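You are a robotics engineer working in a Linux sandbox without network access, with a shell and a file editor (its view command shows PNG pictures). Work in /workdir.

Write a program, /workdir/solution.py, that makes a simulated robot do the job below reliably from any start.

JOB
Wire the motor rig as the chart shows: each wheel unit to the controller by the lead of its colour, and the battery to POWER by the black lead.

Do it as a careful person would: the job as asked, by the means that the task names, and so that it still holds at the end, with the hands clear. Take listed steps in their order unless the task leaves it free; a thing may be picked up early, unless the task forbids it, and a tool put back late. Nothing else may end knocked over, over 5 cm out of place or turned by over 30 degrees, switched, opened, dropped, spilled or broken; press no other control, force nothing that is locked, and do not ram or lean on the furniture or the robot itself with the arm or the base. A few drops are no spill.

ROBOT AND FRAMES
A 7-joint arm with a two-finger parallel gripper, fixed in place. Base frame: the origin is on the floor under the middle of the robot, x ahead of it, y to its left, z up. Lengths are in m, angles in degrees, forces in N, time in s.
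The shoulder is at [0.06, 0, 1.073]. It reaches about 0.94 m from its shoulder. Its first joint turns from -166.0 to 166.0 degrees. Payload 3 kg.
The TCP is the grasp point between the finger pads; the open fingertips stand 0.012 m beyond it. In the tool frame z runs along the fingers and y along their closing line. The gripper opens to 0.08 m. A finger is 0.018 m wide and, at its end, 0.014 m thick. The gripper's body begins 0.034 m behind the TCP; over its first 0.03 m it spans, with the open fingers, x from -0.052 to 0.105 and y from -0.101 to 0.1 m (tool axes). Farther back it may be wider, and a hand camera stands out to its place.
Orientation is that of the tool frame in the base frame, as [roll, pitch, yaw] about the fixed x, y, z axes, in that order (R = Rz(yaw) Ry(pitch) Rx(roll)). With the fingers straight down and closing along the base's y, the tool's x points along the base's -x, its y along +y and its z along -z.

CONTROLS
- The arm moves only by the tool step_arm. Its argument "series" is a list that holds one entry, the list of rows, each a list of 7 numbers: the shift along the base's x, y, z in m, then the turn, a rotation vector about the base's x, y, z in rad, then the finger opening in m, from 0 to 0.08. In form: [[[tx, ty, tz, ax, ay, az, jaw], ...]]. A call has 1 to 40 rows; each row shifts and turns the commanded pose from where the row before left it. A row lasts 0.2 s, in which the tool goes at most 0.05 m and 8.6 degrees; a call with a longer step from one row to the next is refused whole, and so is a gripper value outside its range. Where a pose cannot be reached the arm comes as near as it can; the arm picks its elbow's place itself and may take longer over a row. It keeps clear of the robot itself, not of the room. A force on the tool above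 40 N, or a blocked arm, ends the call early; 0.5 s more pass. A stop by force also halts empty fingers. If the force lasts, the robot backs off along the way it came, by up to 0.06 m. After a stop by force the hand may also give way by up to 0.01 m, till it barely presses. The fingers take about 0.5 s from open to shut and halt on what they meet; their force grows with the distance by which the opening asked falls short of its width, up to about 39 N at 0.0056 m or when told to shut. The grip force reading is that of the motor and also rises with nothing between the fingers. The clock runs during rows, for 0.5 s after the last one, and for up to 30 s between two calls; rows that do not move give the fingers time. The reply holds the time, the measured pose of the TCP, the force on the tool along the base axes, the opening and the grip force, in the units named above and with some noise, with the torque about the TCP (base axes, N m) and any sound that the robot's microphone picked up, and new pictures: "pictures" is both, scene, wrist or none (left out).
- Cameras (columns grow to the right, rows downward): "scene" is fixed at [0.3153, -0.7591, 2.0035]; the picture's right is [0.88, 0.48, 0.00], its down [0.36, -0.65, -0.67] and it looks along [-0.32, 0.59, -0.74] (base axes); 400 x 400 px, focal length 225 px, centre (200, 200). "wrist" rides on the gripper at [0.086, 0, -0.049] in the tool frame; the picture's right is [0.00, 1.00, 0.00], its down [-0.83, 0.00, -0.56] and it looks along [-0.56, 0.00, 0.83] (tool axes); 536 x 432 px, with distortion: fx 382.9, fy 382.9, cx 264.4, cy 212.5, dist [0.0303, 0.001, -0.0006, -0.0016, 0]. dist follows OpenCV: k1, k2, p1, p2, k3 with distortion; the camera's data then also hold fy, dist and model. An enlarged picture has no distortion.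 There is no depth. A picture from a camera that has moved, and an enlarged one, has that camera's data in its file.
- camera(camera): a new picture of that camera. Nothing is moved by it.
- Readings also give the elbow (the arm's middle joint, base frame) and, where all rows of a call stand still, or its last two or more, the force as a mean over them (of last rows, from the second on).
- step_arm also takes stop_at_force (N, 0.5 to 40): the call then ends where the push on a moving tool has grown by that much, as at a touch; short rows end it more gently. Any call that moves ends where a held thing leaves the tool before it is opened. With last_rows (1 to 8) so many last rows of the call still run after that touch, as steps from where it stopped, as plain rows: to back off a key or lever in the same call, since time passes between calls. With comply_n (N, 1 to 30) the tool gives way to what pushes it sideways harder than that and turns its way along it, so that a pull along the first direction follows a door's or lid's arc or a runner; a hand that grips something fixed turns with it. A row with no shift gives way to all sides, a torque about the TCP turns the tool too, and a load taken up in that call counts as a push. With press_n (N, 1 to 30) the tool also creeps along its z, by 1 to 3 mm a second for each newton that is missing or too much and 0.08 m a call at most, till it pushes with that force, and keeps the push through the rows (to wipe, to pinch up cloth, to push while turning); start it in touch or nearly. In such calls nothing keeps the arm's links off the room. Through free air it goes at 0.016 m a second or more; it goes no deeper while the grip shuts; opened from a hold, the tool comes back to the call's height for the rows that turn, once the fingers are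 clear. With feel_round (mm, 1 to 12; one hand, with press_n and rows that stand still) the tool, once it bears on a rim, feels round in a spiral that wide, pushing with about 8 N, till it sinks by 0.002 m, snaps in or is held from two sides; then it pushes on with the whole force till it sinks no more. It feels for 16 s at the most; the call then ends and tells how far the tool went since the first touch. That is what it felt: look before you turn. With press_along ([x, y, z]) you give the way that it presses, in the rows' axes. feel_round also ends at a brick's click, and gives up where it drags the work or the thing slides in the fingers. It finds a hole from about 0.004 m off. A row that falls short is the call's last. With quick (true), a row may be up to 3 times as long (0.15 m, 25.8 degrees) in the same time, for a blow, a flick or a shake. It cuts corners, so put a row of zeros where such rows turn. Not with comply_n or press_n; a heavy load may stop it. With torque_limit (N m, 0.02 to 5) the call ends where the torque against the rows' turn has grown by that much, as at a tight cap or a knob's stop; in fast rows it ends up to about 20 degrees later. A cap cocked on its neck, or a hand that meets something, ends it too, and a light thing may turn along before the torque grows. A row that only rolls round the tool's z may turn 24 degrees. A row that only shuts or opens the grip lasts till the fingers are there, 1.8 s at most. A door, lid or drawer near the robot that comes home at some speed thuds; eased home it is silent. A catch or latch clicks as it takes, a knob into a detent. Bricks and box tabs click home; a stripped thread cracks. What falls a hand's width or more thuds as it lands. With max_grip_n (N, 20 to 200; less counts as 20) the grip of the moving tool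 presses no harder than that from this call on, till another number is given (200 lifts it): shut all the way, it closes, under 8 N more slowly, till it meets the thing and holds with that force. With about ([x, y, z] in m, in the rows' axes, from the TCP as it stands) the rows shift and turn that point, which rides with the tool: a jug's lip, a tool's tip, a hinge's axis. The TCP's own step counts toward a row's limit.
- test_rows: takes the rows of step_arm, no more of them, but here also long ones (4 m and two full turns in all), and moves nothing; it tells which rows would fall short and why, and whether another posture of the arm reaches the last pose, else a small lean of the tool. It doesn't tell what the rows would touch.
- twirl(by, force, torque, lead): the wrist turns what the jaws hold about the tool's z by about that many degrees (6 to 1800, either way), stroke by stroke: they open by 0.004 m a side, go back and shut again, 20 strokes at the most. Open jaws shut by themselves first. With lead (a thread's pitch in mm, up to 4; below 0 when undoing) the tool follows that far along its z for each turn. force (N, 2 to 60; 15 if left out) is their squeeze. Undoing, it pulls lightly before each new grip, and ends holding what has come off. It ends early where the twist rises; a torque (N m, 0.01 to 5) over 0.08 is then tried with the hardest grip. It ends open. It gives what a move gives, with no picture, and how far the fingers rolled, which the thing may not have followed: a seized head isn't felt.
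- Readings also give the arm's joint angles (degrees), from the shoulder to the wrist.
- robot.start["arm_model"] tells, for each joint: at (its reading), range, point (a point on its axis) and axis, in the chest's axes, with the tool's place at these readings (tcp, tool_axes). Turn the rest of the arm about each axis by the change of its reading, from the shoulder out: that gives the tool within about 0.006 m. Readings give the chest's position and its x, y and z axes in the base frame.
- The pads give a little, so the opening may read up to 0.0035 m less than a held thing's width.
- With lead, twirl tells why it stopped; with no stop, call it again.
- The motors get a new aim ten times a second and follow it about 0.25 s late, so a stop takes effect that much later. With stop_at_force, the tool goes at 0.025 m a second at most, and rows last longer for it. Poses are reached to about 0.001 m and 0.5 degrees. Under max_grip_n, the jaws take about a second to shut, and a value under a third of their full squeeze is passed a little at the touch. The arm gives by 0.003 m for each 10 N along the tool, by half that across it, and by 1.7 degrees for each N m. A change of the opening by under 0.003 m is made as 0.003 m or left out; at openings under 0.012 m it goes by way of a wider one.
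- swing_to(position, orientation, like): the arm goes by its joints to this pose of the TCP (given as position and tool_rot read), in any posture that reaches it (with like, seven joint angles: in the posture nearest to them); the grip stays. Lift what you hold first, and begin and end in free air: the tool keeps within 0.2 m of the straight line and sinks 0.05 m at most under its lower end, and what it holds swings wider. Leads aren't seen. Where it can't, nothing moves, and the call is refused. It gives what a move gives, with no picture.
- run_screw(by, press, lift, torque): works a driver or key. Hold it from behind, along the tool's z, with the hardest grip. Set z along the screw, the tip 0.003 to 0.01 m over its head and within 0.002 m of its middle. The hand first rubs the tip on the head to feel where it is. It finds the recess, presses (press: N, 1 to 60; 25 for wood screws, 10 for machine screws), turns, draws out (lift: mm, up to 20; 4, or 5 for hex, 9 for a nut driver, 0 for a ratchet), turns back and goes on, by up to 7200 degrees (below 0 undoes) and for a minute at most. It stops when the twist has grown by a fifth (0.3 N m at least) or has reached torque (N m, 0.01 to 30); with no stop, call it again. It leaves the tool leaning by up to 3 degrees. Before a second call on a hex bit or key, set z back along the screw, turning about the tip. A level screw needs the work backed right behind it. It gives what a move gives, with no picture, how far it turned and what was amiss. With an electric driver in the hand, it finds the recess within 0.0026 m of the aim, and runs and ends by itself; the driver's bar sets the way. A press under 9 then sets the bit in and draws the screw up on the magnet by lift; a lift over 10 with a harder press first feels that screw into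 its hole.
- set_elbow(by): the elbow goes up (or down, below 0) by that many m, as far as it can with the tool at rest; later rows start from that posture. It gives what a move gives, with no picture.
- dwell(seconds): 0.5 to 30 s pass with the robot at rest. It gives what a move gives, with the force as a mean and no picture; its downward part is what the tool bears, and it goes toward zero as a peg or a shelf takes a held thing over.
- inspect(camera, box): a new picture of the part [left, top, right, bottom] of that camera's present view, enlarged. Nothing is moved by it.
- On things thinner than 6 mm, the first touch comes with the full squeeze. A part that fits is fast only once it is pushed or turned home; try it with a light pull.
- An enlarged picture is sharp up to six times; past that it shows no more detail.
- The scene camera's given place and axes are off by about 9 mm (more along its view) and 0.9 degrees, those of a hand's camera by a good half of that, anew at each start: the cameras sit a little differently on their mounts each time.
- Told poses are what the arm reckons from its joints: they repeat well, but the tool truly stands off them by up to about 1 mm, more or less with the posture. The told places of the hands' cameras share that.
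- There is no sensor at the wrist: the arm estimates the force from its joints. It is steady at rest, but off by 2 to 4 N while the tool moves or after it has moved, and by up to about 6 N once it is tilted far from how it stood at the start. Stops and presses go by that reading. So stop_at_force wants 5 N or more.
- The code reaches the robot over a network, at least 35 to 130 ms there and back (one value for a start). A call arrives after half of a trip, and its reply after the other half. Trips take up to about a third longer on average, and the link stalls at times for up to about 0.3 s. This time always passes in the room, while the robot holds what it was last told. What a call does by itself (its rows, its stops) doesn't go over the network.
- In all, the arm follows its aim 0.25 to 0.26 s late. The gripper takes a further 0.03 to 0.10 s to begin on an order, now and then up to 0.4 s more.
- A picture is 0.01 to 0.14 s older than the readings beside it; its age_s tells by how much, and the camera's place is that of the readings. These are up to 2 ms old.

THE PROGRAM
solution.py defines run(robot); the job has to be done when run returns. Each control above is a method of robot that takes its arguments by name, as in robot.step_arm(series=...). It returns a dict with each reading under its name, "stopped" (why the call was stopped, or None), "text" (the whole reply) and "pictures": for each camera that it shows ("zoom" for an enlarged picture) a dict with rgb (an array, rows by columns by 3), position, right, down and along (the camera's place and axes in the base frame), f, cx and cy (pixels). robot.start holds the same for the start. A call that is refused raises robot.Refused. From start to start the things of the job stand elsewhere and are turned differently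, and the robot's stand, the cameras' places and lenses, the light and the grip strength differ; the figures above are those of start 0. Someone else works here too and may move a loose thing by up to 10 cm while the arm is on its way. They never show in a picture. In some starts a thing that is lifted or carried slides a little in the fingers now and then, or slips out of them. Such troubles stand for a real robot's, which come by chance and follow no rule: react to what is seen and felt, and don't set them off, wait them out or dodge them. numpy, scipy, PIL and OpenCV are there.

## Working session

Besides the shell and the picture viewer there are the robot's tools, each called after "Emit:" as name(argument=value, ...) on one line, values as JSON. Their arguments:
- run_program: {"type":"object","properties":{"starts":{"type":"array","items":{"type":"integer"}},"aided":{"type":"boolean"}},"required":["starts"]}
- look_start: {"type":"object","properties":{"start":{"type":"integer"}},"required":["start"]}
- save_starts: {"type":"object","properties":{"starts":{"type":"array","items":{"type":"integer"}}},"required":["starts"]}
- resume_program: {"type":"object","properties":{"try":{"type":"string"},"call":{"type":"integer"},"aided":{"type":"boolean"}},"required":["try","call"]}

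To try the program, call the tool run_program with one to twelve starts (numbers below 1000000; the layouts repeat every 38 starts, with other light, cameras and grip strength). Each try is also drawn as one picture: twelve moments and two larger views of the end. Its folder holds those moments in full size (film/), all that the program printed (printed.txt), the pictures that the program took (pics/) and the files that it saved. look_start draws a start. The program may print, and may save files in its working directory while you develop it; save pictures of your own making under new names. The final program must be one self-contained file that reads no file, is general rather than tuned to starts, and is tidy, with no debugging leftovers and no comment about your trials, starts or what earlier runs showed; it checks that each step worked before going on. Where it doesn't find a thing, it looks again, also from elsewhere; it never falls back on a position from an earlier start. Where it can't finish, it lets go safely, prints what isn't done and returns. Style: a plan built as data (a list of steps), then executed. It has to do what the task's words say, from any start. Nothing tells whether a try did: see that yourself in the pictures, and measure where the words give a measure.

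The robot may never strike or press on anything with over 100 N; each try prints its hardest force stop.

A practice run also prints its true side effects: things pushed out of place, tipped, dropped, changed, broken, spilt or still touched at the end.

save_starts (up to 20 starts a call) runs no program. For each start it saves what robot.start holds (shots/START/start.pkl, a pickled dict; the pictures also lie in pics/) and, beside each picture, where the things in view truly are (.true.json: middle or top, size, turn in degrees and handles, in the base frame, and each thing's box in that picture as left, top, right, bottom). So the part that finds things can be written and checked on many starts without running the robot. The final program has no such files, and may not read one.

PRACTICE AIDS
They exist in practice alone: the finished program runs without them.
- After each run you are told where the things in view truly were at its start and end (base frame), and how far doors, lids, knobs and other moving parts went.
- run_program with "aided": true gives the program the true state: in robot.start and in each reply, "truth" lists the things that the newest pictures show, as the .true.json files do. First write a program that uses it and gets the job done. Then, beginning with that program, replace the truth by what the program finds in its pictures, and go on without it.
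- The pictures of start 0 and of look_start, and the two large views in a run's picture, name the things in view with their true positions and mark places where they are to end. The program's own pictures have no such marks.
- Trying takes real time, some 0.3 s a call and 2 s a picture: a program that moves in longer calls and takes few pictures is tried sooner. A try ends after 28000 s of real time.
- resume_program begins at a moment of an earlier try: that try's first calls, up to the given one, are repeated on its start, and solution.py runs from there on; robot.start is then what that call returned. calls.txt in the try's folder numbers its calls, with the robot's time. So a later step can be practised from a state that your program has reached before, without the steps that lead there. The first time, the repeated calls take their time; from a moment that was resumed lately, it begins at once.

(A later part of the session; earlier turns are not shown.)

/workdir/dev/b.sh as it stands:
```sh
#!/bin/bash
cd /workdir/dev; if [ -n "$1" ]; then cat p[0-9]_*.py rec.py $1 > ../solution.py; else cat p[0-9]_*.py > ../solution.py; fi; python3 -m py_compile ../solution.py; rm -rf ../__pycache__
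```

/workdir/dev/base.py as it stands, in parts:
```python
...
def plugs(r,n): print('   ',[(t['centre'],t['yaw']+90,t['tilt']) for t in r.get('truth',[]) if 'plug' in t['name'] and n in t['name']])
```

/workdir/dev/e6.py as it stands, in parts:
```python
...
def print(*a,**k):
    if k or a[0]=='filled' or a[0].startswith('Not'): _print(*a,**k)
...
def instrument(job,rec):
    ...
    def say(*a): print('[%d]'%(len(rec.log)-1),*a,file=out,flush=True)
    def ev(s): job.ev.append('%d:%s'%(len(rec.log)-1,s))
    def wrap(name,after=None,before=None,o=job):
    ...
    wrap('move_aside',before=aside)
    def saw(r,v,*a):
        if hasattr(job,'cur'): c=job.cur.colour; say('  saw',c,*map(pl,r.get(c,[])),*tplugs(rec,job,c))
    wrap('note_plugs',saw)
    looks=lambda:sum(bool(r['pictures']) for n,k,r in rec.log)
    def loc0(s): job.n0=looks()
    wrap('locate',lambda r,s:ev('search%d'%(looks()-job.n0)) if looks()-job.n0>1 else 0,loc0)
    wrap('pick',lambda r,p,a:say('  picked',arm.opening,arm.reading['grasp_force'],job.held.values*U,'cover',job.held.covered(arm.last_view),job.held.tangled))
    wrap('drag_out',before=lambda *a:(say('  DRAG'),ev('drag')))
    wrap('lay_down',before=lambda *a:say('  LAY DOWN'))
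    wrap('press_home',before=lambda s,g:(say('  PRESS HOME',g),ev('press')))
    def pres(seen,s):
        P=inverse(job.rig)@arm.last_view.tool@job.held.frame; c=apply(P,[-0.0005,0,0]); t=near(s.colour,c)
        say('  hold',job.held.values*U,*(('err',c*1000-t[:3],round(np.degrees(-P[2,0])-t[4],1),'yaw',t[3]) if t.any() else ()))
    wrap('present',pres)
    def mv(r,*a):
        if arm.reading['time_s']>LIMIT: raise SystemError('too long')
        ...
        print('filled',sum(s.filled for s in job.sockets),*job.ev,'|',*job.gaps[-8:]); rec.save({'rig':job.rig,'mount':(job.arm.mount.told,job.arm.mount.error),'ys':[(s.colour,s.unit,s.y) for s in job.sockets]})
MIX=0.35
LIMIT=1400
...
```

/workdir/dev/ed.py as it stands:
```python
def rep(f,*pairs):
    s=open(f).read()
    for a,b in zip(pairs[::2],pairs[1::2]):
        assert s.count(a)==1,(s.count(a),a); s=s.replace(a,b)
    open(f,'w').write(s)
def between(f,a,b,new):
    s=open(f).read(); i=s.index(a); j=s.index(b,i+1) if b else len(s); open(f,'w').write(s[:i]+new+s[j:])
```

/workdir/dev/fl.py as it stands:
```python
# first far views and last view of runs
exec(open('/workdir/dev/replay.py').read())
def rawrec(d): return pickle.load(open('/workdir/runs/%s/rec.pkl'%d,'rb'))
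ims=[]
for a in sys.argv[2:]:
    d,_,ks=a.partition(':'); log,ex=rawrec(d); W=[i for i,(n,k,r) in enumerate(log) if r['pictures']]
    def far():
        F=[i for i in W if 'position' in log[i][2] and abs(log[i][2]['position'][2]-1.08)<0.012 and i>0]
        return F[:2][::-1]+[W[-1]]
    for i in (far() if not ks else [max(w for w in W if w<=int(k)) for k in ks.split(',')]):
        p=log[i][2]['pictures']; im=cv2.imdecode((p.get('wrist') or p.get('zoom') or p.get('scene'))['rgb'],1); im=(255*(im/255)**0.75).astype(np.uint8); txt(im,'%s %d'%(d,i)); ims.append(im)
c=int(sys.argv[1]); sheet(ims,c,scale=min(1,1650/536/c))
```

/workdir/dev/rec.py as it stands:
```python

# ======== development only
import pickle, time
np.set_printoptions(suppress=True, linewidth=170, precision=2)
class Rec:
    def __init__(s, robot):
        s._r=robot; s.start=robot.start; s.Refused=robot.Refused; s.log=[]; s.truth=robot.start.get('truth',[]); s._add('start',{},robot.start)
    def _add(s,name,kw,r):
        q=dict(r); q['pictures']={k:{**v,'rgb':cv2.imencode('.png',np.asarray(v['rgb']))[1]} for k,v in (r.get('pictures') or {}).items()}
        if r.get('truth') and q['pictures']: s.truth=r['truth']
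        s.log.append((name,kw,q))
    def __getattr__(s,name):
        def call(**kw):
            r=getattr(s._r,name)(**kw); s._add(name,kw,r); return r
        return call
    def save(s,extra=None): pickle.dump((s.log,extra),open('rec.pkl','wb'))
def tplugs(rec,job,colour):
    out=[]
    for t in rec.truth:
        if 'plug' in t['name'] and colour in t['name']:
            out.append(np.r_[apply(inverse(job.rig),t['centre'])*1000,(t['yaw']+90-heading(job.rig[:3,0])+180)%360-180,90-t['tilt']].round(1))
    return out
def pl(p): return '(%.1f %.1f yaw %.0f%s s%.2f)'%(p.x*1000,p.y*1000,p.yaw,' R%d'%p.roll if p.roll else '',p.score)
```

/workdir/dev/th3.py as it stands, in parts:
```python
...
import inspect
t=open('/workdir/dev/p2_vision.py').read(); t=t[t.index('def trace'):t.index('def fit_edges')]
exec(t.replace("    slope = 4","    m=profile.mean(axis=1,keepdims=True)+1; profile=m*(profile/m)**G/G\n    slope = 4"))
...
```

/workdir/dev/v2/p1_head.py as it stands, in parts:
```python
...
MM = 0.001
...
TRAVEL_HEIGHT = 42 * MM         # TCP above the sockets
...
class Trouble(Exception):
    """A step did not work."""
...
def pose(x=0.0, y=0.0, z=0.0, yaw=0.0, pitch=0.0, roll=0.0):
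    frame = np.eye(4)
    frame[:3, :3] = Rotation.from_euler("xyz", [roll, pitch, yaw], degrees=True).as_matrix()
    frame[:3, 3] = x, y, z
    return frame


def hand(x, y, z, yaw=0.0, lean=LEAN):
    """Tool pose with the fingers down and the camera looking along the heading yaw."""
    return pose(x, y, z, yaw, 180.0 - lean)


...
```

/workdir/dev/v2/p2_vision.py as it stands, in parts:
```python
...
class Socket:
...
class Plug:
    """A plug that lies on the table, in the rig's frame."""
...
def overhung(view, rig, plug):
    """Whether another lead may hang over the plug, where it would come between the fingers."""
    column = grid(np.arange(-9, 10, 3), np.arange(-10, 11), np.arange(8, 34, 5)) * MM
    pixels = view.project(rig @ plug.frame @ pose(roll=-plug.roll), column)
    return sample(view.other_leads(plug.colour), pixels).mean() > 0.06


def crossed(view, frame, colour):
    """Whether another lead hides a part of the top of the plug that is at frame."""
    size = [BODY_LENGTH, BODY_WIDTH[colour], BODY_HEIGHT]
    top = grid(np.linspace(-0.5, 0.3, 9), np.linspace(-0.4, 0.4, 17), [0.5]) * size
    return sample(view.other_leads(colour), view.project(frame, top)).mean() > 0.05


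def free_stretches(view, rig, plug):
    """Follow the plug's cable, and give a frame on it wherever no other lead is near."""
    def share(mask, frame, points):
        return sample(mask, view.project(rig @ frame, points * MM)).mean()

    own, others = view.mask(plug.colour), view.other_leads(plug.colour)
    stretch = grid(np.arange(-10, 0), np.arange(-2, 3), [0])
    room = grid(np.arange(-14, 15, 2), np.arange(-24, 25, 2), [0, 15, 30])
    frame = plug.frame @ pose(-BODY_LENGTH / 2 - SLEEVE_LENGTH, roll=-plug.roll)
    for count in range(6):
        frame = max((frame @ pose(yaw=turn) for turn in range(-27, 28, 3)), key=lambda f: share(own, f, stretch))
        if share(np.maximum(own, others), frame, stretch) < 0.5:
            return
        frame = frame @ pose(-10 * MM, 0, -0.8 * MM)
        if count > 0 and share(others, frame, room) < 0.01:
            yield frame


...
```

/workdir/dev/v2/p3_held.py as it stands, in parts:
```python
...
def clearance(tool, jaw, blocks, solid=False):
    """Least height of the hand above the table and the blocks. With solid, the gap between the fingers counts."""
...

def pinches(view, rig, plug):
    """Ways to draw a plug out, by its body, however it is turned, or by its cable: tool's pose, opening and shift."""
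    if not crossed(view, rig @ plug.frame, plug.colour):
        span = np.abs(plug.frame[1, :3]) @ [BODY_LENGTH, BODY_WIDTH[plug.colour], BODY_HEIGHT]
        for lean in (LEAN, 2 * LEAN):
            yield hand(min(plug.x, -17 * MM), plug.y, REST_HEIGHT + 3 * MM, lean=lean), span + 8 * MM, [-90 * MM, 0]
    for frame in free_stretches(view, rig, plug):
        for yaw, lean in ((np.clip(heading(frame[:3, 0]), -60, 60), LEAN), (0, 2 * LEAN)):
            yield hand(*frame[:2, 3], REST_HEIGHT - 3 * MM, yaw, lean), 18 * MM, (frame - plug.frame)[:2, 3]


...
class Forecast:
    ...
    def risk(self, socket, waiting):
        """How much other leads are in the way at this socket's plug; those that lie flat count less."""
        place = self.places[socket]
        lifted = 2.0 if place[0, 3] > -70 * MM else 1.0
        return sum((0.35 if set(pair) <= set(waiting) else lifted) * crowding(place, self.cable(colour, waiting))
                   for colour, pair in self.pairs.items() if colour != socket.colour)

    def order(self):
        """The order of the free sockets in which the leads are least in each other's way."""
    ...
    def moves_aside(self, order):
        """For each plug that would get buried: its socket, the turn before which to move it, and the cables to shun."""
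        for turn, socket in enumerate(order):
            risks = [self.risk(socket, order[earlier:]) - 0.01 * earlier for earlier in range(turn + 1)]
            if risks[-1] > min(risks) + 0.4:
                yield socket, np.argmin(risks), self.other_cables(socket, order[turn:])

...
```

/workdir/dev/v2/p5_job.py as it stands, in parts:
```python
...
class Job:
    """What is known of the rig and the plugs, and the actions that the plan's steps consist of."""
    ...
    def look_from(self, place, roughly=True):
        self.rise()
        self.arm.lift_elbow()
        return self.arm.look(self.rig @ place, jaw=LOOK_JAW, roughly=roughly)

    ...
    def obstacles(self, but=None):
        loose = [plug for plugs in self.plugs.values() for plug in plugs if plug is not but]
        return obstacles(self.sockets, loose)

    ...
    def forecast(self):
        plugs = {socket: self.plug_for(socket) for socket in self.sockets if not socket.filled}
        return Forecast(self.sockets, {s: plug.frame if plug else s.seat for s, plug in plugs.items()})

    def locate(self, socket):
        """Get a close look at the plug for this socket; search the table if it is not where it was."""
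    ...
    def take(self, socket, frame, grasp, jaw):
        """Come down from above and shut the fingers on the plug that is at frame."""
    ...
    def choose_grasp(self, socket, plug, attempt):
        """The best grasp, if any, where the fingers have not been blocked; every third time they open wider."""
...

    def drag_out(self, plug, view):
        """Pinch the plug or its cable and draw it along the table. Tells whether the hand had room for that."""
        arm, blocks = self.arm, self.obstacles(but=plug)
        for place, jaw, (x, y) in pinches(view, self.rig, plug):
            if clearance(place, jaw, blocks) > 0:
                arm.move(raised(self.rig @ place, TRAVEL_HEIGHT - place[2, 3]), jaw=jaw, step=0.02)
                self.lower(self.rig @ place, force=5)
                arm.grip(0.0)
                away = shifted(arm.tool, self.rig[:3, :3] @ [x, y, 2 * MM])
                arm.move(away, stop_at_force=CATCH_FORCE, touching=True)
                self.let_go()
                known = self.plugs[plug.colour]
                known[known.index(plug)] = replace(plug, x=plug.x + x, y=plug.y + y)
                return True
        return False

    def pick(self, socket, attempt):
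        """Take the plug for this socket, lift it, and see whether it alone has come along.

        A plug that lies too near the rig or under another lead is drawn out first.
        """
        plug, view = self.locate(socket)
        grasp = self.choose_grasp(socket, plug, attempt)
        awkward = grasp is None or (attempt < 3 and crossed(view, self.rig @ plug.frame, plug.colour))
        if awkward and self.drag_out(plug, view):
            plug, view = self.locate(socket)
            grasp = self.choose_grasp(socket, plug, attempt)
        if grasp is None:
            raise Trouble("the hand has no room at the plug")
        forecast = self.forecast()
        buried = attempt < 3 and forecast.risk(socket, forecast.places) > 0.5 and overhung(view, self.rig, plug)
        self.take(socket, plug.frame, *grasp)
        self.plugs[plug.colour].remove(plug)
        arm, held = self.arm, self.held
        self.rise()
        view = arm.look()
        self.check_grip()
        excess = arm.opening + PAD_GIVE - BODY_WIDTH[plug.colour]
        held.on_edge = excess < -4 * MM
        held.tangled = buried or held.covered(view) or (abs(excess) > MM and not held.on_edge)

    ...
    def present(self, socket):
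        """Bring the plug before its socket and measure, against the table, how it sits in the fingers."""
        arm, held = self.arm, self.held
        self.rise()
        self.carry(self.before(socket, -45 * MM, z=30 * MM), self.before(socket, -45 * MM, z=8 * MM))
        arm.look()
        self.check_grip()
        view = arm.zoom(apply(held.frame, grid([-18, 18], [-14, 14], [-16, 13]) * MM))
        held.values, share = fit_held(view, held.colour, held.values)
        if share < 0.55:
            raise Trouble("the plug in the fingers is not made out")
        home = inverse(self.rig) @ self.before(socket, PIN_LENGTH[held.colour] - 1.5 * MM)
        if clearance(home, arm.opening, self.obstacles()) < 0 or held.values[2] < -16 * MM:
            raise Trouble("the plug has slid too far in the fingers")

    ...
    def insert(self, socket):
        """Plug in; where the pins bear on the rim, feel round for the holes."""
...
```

View /workdir/pics/m.png

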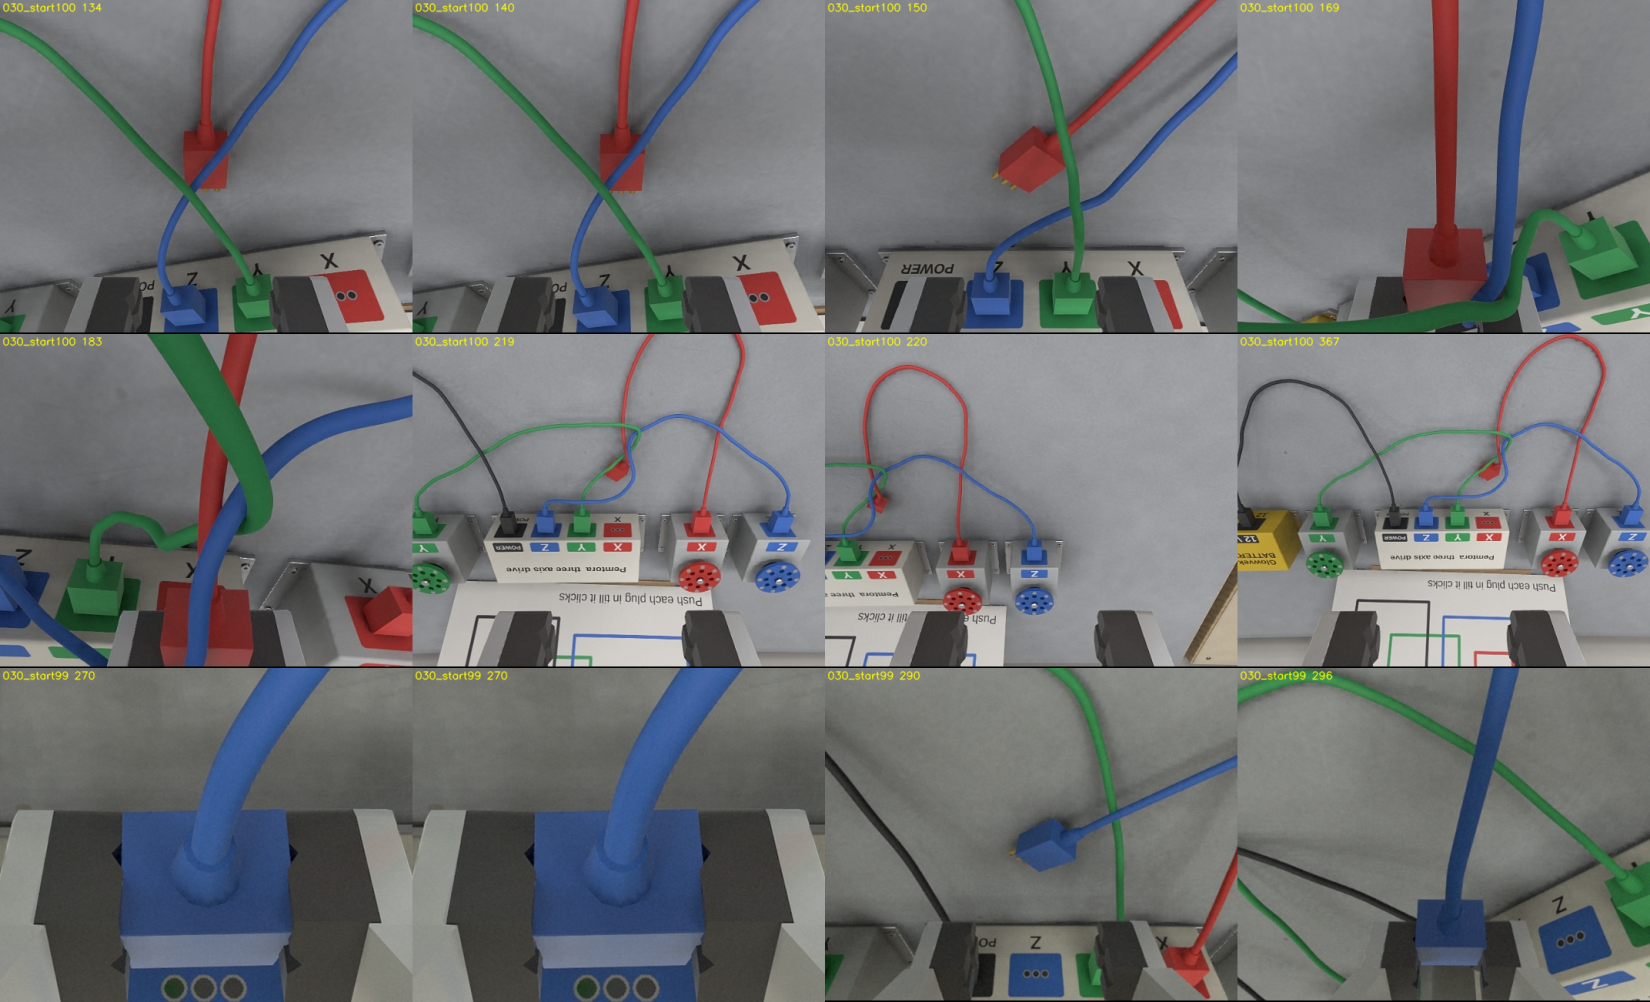

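```bash
cd /workdir/dev; python3 - <<'E'
import glob,re
for f in sorted(glob.glob('../runs/0[123]*/log.txt')):
    if int(f.split('/')[2][:3])<14: continue
    L=open(f).read().split('\n')
    for i,l in enumerate(L):
        m=re.search(r'hold \[([^\]]+)\](.*)',l)
        if m:
            v=list(map(float,m[1].split()))
            if v[3]>16 or v[3]<-8:
                j=i+1
                while j<len(L) and not re.search('CONNECT|ASIDE|hold',L[j]): j+=1
                print(f.split('/')[2],v[:4],m[2],'snap' if any('snap' in x for x in L[i:j]) else 'NO')
E
python3 - <<'E'
import sys; sys.path.insert(0,'/workdir/dev')
from ed import *
rep('p2_vision.py',"    for count in range(6):\n","    for count in range(9):\n",
"        frame = frame @ pose(-10 * MM, 0, -0.8 * MM)\n","        frame = frame @ pose(-10 * MM, 0, -0.5 * MM)\n")
rep('p3_held.py','def pinches(view, rig, plug):','def pinches(view, rig, plug, by_body):',
"    if not crossed(view, rig @ plug.frame, plug.colour):\n","    if by_body:\n")
rep('p5_job.py','def drag_out(self, plug, view):','def drag_out(self, plug, by_body):',
"        for place, jaw, (x, y) in pinches(view, self.rig, plug):\n",
"""        view = self.look_from(pose(plug.x, plug.y, yaw=np.clip(plug.yaw, -45, 45)) @ hand(-0.06, 0, TRAVEL_HEIGHT))
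        for place, jaw, (x, y) in pinches(view, self.rig, plug, by_body):
""",
"""        awkward = grasp is None or (attempt < 3 and crossed(view, self.rig @ plug.frame, plug.colour))
        if awkward and self.drag_out(plug, view):
""","""        under_lead = attempt < 3 and crossed(view, self.rig @ plug.frame, plug.colour)
        if (grasp is None or under_lead) and self.drag_out(plug, by_body=not under_lead):
""")
for f in ('e5.py','e6.py'):
    rep(f,"wrap('drag_out',before=lambda *a:(say('  DRAG'),ev('drag')))","wrap('drag_out',lambda r,*a:(say('  DRAG',r),ev('drag%d'%r)))")
E
sed 's/^MIX=0.35/MIX=1.0/' e6.py > e9.py; bash b.sh e9.py
```

```text
014_start6 [10.32, 0.36, -9.87, -8.85]  err [-0.61  0.06 -1.17] 0.5 yaw -0.0 snap
015_start41 [2.49, 0.12, -15.07, 25.28]  err [ 0.54 -0.47 -4.58] 16.9 yaw -115.0 NO
017_start38 [1.86, 0.04, -7.47, 16.47]  err [ 0.61  0.57 -0.66] -0.9 yaw 86.9 snap
017_start43 [6.23, -0.09, -7.44, 17.87]  err [-0.11  0.14  1.22] -5.3 yaw 1.0 NO
017_start43 [5.92, -0.03, -7.3, 17.73]  err [-0.62  0.27  1.04] -5.2 yaw -0.0 snap
017_start47 [3.34, -0.04, -15.39, -15.43]  err [ 0.45 -1.39 -0.2 ] 2.0 yaw 0.1 snap
024_start82 [9.59, 0.12, -8.81, -8.83]  err [ 0.75 -0.59 -0.31] 0.2 yaw 1.0 snap
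028_start59 [2.69, -0.0, -14.04, -13.88]  err [-0.29  1.24 -0.61] 1.4 yaw -0.1 snap
029_start63 [3.73, -0.12, -11.8, -14.32]  err [0.87 0.43 0.31] -0.9 yaw 1.0 snap
030_start99 [4.51, 0.06, -9.59, 29.37]  err [-0.65 -0.28 -3.03] 16.6 yaw -1.0 NO
```

Emit:
run_program(starts=[96,97,100,102,116,118], aided=true)

```text
start 96: the program ran to its end; ended at 646 s after 310 calls; force stops 1, the hardest at 40 N; side effects: none; picture: runs/031_start96/film.png
truly, at the start (base frame, m): red motor lead middle [0.339, 0.233, 0.744]; green motor lead middle [0.441, 0.23, 0.743]; green motor plug middle [0.571, 0.259, 0.747], turned -55.0 degrees; blue motor lead middle [0.181, 0.396, 0.743]; black power lead middle [0.443, 0.079, 0.742]; black power plug middle [0.546, 0.164, 0.747], turned -72.0 degrees; black power plug middle [0.576, 0.069, 0.747], turned -72.0 degrees
truly, at the end (base frame, m): red motor lead middle [0.34, 0.398, 0.758]; red motor plug middle [0.388, 0.522, 0.78], turned -45.0 degrees; red motor plug middle [0.463, 0.447, 0.78], turned -45.0 degrees; green motor lead middle [0.499, 0.219, 0.75]; green motor plug middle [0.523, 0.344, 0.747], turned -44.0 degrees; green motor plug middle [0.635, 0.275, 0.78], turned -45.0 degrees; blue motor lead middle [0.352, 0.426, 0.756]; blue motor plug middle [0.317, 0.593, 0.78], turned -45.0 degrees; blue motor plug middle [0.525, 0.381, 0.78], turned -47.0 degrees; black power lead middle [0.561, 0.189, 0.752]; black power plug middle [0.55, 0.349, 0.751], turned -18.0 degrees; black power plug middle [0.713, 0.197, 0.78], turned -45.0 degrees
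Not done: the green lead to the controller, the blue lead to the controller, the black lead to the controller.
filled 5 0:RANDOM 162:fingers missed plug 168:fingers missed plug 174:fingers missed plug 181:fingers missed plug 186:fingers missed plug 192:fingers missed plug 198:not every plug is home 199:press 212:press 229:fingers missed plug 235:fingers missed plug 241:fingers missed plug 246:fingers missed plug 252:fingers missed plug 260:fingers missed plug 265:not every plug is home 271:fingers missed plug 276:fingers missed plug 280:POP 282:fingers missed plug 293:fingers missed plug 298:fingers missed plug 304:fingers missed plug 308:not every plug is home | - - 0.8 0.5 0.5 1.5 0.0 1.0

start 97: the program ran to its end; ended at 441 s after 225 calls; force stops 0; side effects: none; picture: runs/031_start97/film.png
truly, at the start (base frame, m): red motor lead middle [0.355, 0.378, 0.743]; red motor plug middle [0.407, 0.501, 0.747], turned -45.0 degrees; red motor plug middle [0.478, 0.431, 0.747], turned -45.0 degrees; green motor lead middle [0.461, 0.268, 0.743]; green motor plug middle [0.549, 0.369, 0.747], turned -63.0 degrees; green motor plug middle [0.594, 0.28, 0.747], turned -63.0 degrees; blue motor lead middle [0.222, 0.51, 0.743]; blue motor plug middle [0.355, 0.516, 0.747], turned -66.0 degrees; black power lead middle [0.49, 0.143, 0.743]; black power plug middle [0.515, 0.274, 0.747], turned -31.0 degrees; black power plug middle [0.599, 0.22, 0.747], turned -32.0 degrees
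truly, at the end (base frame, m): red motor lead middle [0.368, 0.442, 0.756]; red motor plug middle [0.423, 0.558, 0.78], turned -45.0 degrees; red motor plug middle [0.498, 0.483, 0.78], turned -45.0 degrees; green motor lead middle [0.52, 0.299, 0.757]; green motor plug middle [0.53, 0.45, 0.779], turned -45.0 degrees; green motor plug middle [0.671, 0.31, 0.78], turned -45.0 degrees; blue motor lead middle [0.386, 0.454, 0.76]; blue motor plug middle [0.353, 0.628, 0.78], turned -45.0 degrees; blue motor plug middle [0.563, 0.417, 0.78], turned -46.0 degrees; black power lead middle [0.593, 0.227, 0.758]; black power plug middle [0.596, 0.385, 0.779], turned -45.0 degrees; black power plug middle [0.749, 0.232, 0.78], turned -45.0 degrees
filled 8 0:RANDOM 140:fingers missed plug 148:plug has to be freed fro 204:not every plug is home 205:press | 0.0 0.2 1.2 0.2 0.2 0.5 -0.2 0.2

start 100: the program ran to its end; ended at 412 s after 202 calls; force stops 0; side effects: none; picture: runs/031_start100/film.png
truly, at the start (base frame, m): red motor lead middle [0.271, 0.513, 0.743]; red motor plug middle [0.356, 0.616, 0.747], turned -62.0 degrees; red motor plug middle [0.404, 0.528, 0.747], turned -62.0 degrees; green motor lead middle [0.374, 0.329, 0.743]; green motor plug middle [0.378, 0.463, 0.747], turned -22.0 degrees; green motor plug middle [0.469, 0.422, 0.747], turned -24.0 degrees; blue motor lead middle [0.156, 0.576, 0.743]; black power lead middle [0.451, 0.24, 0.743]; black power plug middle [0.491, 0.368, 0.747], turned -35.0 degrees; black power plug middle [0.566, 0.304, 0.747], turned -42.0 degrees
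truly, at the end (base frame, m): red motor lead middle [0.299, 0.583, 0.758]; red motor plug middle [0.352, 0.699, 0.78], turned -45.0 degrees; red motor plug middle [0.427, 0.624, 0.78], turned -45.0 degrees; green motor lead middle [0.449, 0.439, 0.758]; green motor plug middle [0.46, 0.592, 0.78], turned -45.0 degrees; green motor plug middle [0.6, 0.452, 0.78], turned -45.0 degrees; blue motor lead middle [0.317, 0.594, 0.76]; blue motor plug middle [0.281, 0.77, 0.78], turned -45.0 degrees; blue motor plug middle [0.492, 0.559, 0.78], turned -45.0 degrees; black power lead middle [0.521, 0.369, 0.759]; black power plug middle [0.525, 0.527, 0.78], turned -45.0 degrees; black power plug middle [0.678, 0.374, 0.78], turned -45.0 degrees
filled 8 0:RANDOM 143:drag1 144:elbow 146:search2 175:drag1 | 0.8 1.0 0.5 0.5 0.5 0.5 -0.2 0.8

start 102: the program ran to its end; ended at 420 s after 205 calls; force stops 0; side effects: none; picture: runs/031_start102/film.png
truly, at the start (base frame, m): red motor lead middle [0.273, 0.405, 0.743]; red motor plug middle [0.383, 0.481, 0.747], turned -78.0 degrees; red motor plug middle [0.405, 0.383, 0.747], turned -78.0 degrees; green motor lead middle [0.463, 0.279, 0.744]; green motor plug middle [0.489, 0.41, 0.747], turned -33.0 degrees; green motor plug middle [0.573, 0.355, 0.747], turned -33.0 degrees; blue motor lead middle [0.193, 0.505, 0.743]; blue motor plug middle [0.281, 0.605, 0.747], turned -63.0 degrees; blue motor plug middle [0.326, 0.516, 0.747], turned -63.0 degrees; black power lead middle [0.489, 0.16, 0.743]; black power plug middle [0.495, 0.294, 0.747], turned -27.0 degrees; black power plug middle [0.586, 0.252, 0.747], turned -25.0 degrees; wiring chart middle [0.584, 0.694, 0.873], turned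 -46.0 degrees
truly, at the end (base frame, m): red motor lead middle [0.338, 0.47, 0.759]; red motor plug middle [0.388, 0.593, 0.78], turned -45.0 degrees; red motor plug middle [0.463, 0.518, 0.78], turned -45.0 degrees; green motor lead middle [0.482, 0.334, 0.759]; green motor plug middle [0.495, 0.486, 0.78], turned -45.0 degrees; green motor plug middle [0.635, 0.346, 0.78], turned -45.0 degrees; blue motor lead middle [0.39, 0.488, 0.764]; blue motor plug middle [0.317, 0.664, 0.78], turned -45.0 degrees; blue motor plug middle [0.527, 0.453, 0.78], turned -45.0 degrees; black power lead middle [0.557, 0.263, 0.759]; black power plug middle [0.56, 0.421, 0.78], turned -45.0 degrees; black power plug middle [0.713, 0.268, 0.78], turned -45.0 degrees
filled 8 0:RANDOM 98:plug has to be freed fro 156:drag1 157:elbow | -0.2 0.8 0.8 0.5 0.5 0.2 -0.2 0.8

start 116: the program ran to its end; ended at 439 s after 217 calls; force stops 0; side effects: none; picture: runs/031_start116/film.png
truly, at the start (base frame, m): red motor lead middle [0.163, 0.528, 0.743]; red motor plug middle [0.255, 0.625, 0.747], turned -66.0 degrees; red motor plug middle [0.296, 0.534, 0.747], turned -66.0 degrees; green motor lead middle [0.294, 0.362, 0.743]; green motor plug middle [0.354, 0.481, 0.747], turned -49.0 degrees; green motor plug middle [0.42, 0.405, 0.747], turned -49.0 degrees; blue motor lead middle [0.069, 0.471, 0.738]; blue motor plug middle [0.126, 0.591, 0.747], turned -48.0 degrees; blue motor plug middle [0.194, 0.517, 0.747], turned -46.0 degrees; black power lead middle [0.409, 0.313, 0.743]; black power plug middle [0.493, 0.416, 0.747], turned -61.0 degrees; black power plug middle [0.542, 0.329, 0.747], turned -61.0 degrees
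truly, at the end (base frame, m): red motor lead middle [0.226, 0.584, 0.757]; red motor plug middle [0.282, 0.699, 0.78], turned -45.0 degrees; red motor plug middle [0.357, 0.624, 0.78], turned -45.0 degrees; green motor lead middle [0.377, 0.448, 0.769]; green motor plug middle [0.389, 0.591, 0.78], turned -45.0 degrees; green motor plug middle [0.529, 0.451, 0.78], turned -46.0 degrees; blue motor lead middle [0.246, 0.593, 0.763]; blue motor plug middle [0.211, 0.77, 0.78], turned -45.0 degrees; blue motor plug middle [0.422, 0.559, 0.78], turned -46.0 degrees; black power lead middle [0.449, 0.371, 0.759]; black power plug middle [0.455, 0.527, 0.78], turned -45.0 degrees; black power plug middle [0.607, 0.374, 0.78], turned -45.0 degrees
filled 8 0:RANDOM 79:plug has to be freed fro 134:fingers missed plug 141:plug has to be freed fro | 0.2 0.2 0.5 1.0 0.0 -0.2 0.2 0.5

start 118: the program ran to its end; ended at 461 s after 221 calls; force stops 0; side effects: none; picture: runs/031_start118/film.png
truly, at the start (base frame, m): red motor lead middle [0.279, 0.48, 0.743]; red motor plug middle [0.408, 0.513, 0.747], turned -54.0 degrees; green motor lead middle [0.47, 0.326, 0.743]; green motor plug middle [0.481, 0.459, 0.747], turned -27.0 degrees; green motor plug middle [0.571, 0.414, 0.747], turned -27.0 degrees; blue motor lead middle [0.183, 0.632, 0.743]; black power lead middle [0.596, 0.185, 0.743]; black power plug middle [0.563, 0.314, 0.747], turned -8.0 degrees; black power plug middle [0.662, 0.301, 0.747], turned -8.0 degrees
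truly, at the end (base frame, m): red motor lead middle [0.304, 0.58, 0.754]; red motor plug middle [0.352, 0.699, 0.779], turned -45.0 degrees; red motor plug middle [0.427, 0.624, 0.78], turned -45.0 degrees; green motor lead middle [0.449, 0.439, 0.758]; green motor plug middle [0.46, 0.592, 0.78], turned -45.0 degrees; green motor plug middle [0.6, 0.451, 0.78], turned -45.0 degrees; blue motor lead middle [0.317, 0.594, 0.762]; blue motor plug middle [0.282, 0.77, 0.78], turned -45.0 degrees; blue motor plug middle [0.492, 0.559, 0.779], turned -45.0 degrees; black power lead middle [0.52, 0.37, 0.762]; black power plug middle [0.525, 0.526, 0.78], turned -45.0 degrees; black power plug middle [0.678, 0.374, 0.78], turned -45.0 degrees
filled 8 0:RANDOM 73:drag0 79:plug has to be freed fro 158:drag1 187:plug has to be freed fro | 0.5 1.2 1.0 1.0 1.0 0.8 -0.8 1.5
```

```bash
cd /workdir/dev; cp v1/solution.py ../solution.py; grep -E "saw|PRESS" ../runs/031_start96/log.txt | cut -c1-110 | sed -n 8,18p; python3 fl.py 4 031_start96:157,169,224,310 031_start97:135,142 031_start116:129 031_start118:73
```

```text
[158]   saw green (-50.3 -38.5 yaw -15 s0.96) [-50.3 -39.4 -33.2 -14.1   0. ] [ -13.  -171.7   -0.1   -0.1    
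[163]   saw green (-50.6 -38.9 yaw -14 s0.96) [-50.3 -39.4 -33.2 -14.1   0. ] [ -13.  -171.7   -0.1   -0.1    
[169]   saw green (-50.0 -38.9 yaw -14 s0.95) [-50.3 -39.4 -33.2 -14.1   0. ] [ -13.  -171.7   -0.1   -0.1    
[175]   saw green (-50.3 -38.7 yaw -14 s0.96) [-50.3 -39.4 -33.2 -14.1   0. ] [ -13.  -171.7   -0.1   -0.1    
[182]   saw green (-45.7 -46.8 yaw -12 s0.95) [-46.  -46.5 -33.2 -12.1   0. ] [ -13.  -171.7   -0.1   -0.1    
[187]   saw green (-46.0 -46.8 yaw -12 s0.96) [-46.  -46.5 -33.2 -12.1   0. ] [ -13.  -171.7   -0.1   -0.1    
[199]   PRESS HOME 0.0025
[212]   PRESS HOME 0.00175
[225]   saw green (-45.8 -46.7 yaw -12 s0.96) [-45.3 -47.2 -33.2 -12.1   0. ] [ -13.  -171.7   -0.1   -0.1    
[230]   saw green (-46.1 -46.8 yaw -12 s0.96) [-45.3 -47.2 -33.2 -12.1   0. ] [ -13.  -171.7   -0.1   -0.1    
[236]   saw green (-46.2 -46.9 yaw -12 s0.96) [-45.3 -47.2 -33.2 -12.1   0. ] [ -13.  -171.7   -0.1   -0.1    
```

View /workdir/pics/m.png

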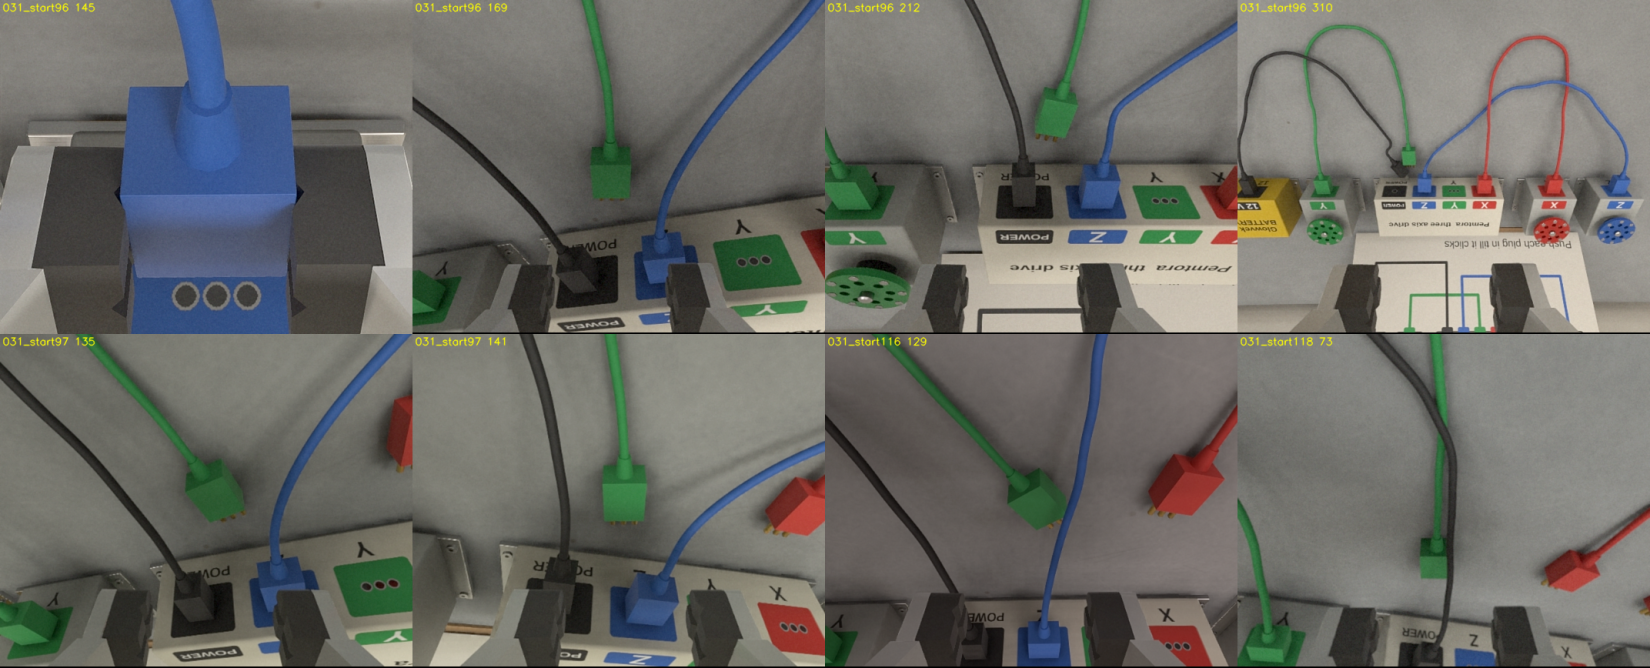

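```bash
cd /workdir/dev; cat > t19.py <<'E'
exec(open('/workdir/dev/replay.py').read())
import re
seen=set()
for f in sorted(glob.glob('../runs/0[123]*/log.txt'))[::-1]:
    n=int(f.split('start')[1].split('/')[0])%38
    L=open(f).read().split('\n'); l=[x for x in L if x.startswith(' red(')]
    if n in seen or not l: continue
    job=Job.__new__(Job); job.sockets=[Socket(*s) for s in [('red','controller',.069),('red','wheel unit',.175),('green','controller',.023),('green','wheel unit',-.175),('blue','controller',-.023),('blue','wheel unit',.275),('black','controller',-.069),('black','battery',-.285)]]
    job.plugs={c:[Plug(c,float(a)/1e3,float(b)/1e3,float(y)) for a,b,y in re.findall(r'\((\S+) (\S+) yaw (\S+)',s)] for c,s in re.findall(r'(red|green|blue|black)((?:\([^)]*\))+)',l[0])}
    if sum(map(len,job.plugs.values()))<8: continue
    seen.add(n); F=job.forecast(); o=F.order(); A=[m[0] for m in F.moves_aside(o)]
    r=[(str(s)[:3]+s.unit[:3],round(float(F.risk(s,o[i:])),2),int(F.places[s][0,3]*1e3)) for i,s in enumerate(o) if s not in A and F.risk(s,o[i:])>0.3]
    if r: print(n,r)
print(len(seen))
E
python3 t19.py
```

```text
21 [('blacon', 0.31, -148)]
31 [('blacon', 0.41, -83)]
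29 [('grecon', 0.37, -89)]
28 [('blacon', 0.56, -228)]
27 [('blucon', 0.33, -179)]
13 [('blucon', 0.57, -181)]
3 [('blabat', 0.35, -168)]
12 [('blucon', 0.57, -157)]
10 [('blabat', 0.34, -216)]
5 [('redcon', 0.35, -119)]
32
```

```bash
cd /workdir/dev; python3 - <<'E'
from ed import *
between('p5_job.py','    def pick(self','        self.plugs[plug.colour].remove(plug)\n        arm, held','''    def risk(self, socket):
        forecast = self.forecast()
        return forecast.risk(socket, forecast.places)

    def hemmed_in(self, socket, plug, view):
        """Whether another lead crosses the plug or hangs right beside it, or the fingers have been blocked there."""
        return (crossed(view, self.rig @ plug.frame, plug.colour) or self.risk(socket) > 0.8
                or any(np.hypot(x - plug.x, y - plug.y) < 25 * MM for x, y in self.blocked))

    def pick(self, socket, attempt):
        """Take the plug for this socket, lift it, and see whether it alone has come along.

        A plug that the fingers cannot well get at is drawn out first.
        """
        plug, view = self.locate(socket)
        grasp = self.choose_grasp(socket, plug, attempt)
        hemmed_in = attempt % 3 < 2 and self.hemmed_in(socket, plug, view)
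        if (grasp is None or hemmed_in) and self.drag_out(plug, by_body=not hemmed_in):
            plug, view = self.locate(socket)
            grasp = self.choose_grasp(socket, plug, attempt)
        if grasp is None:
            raise Trouble("the hand has no room at the plug")
        buried = attempt < 3 and self.risk(socket) > 0.5 and overhung(view, self.rig, plug)
        self.take(socket, plug.frame, *grasp)
''')
rep('p5_job.py','''        if clearance(home, arm.opening, self.obstacles()) < 0 or held.values[2] < -16 * MM:
''','''        height, tilt = held.values[2:4]
        if clearance(home, arm.opening, self.obstacles()) < 0 or height < -16 * MM or tilt > 24:
''')
E
bash b.sh e9.py
```

```text
(no output)
```

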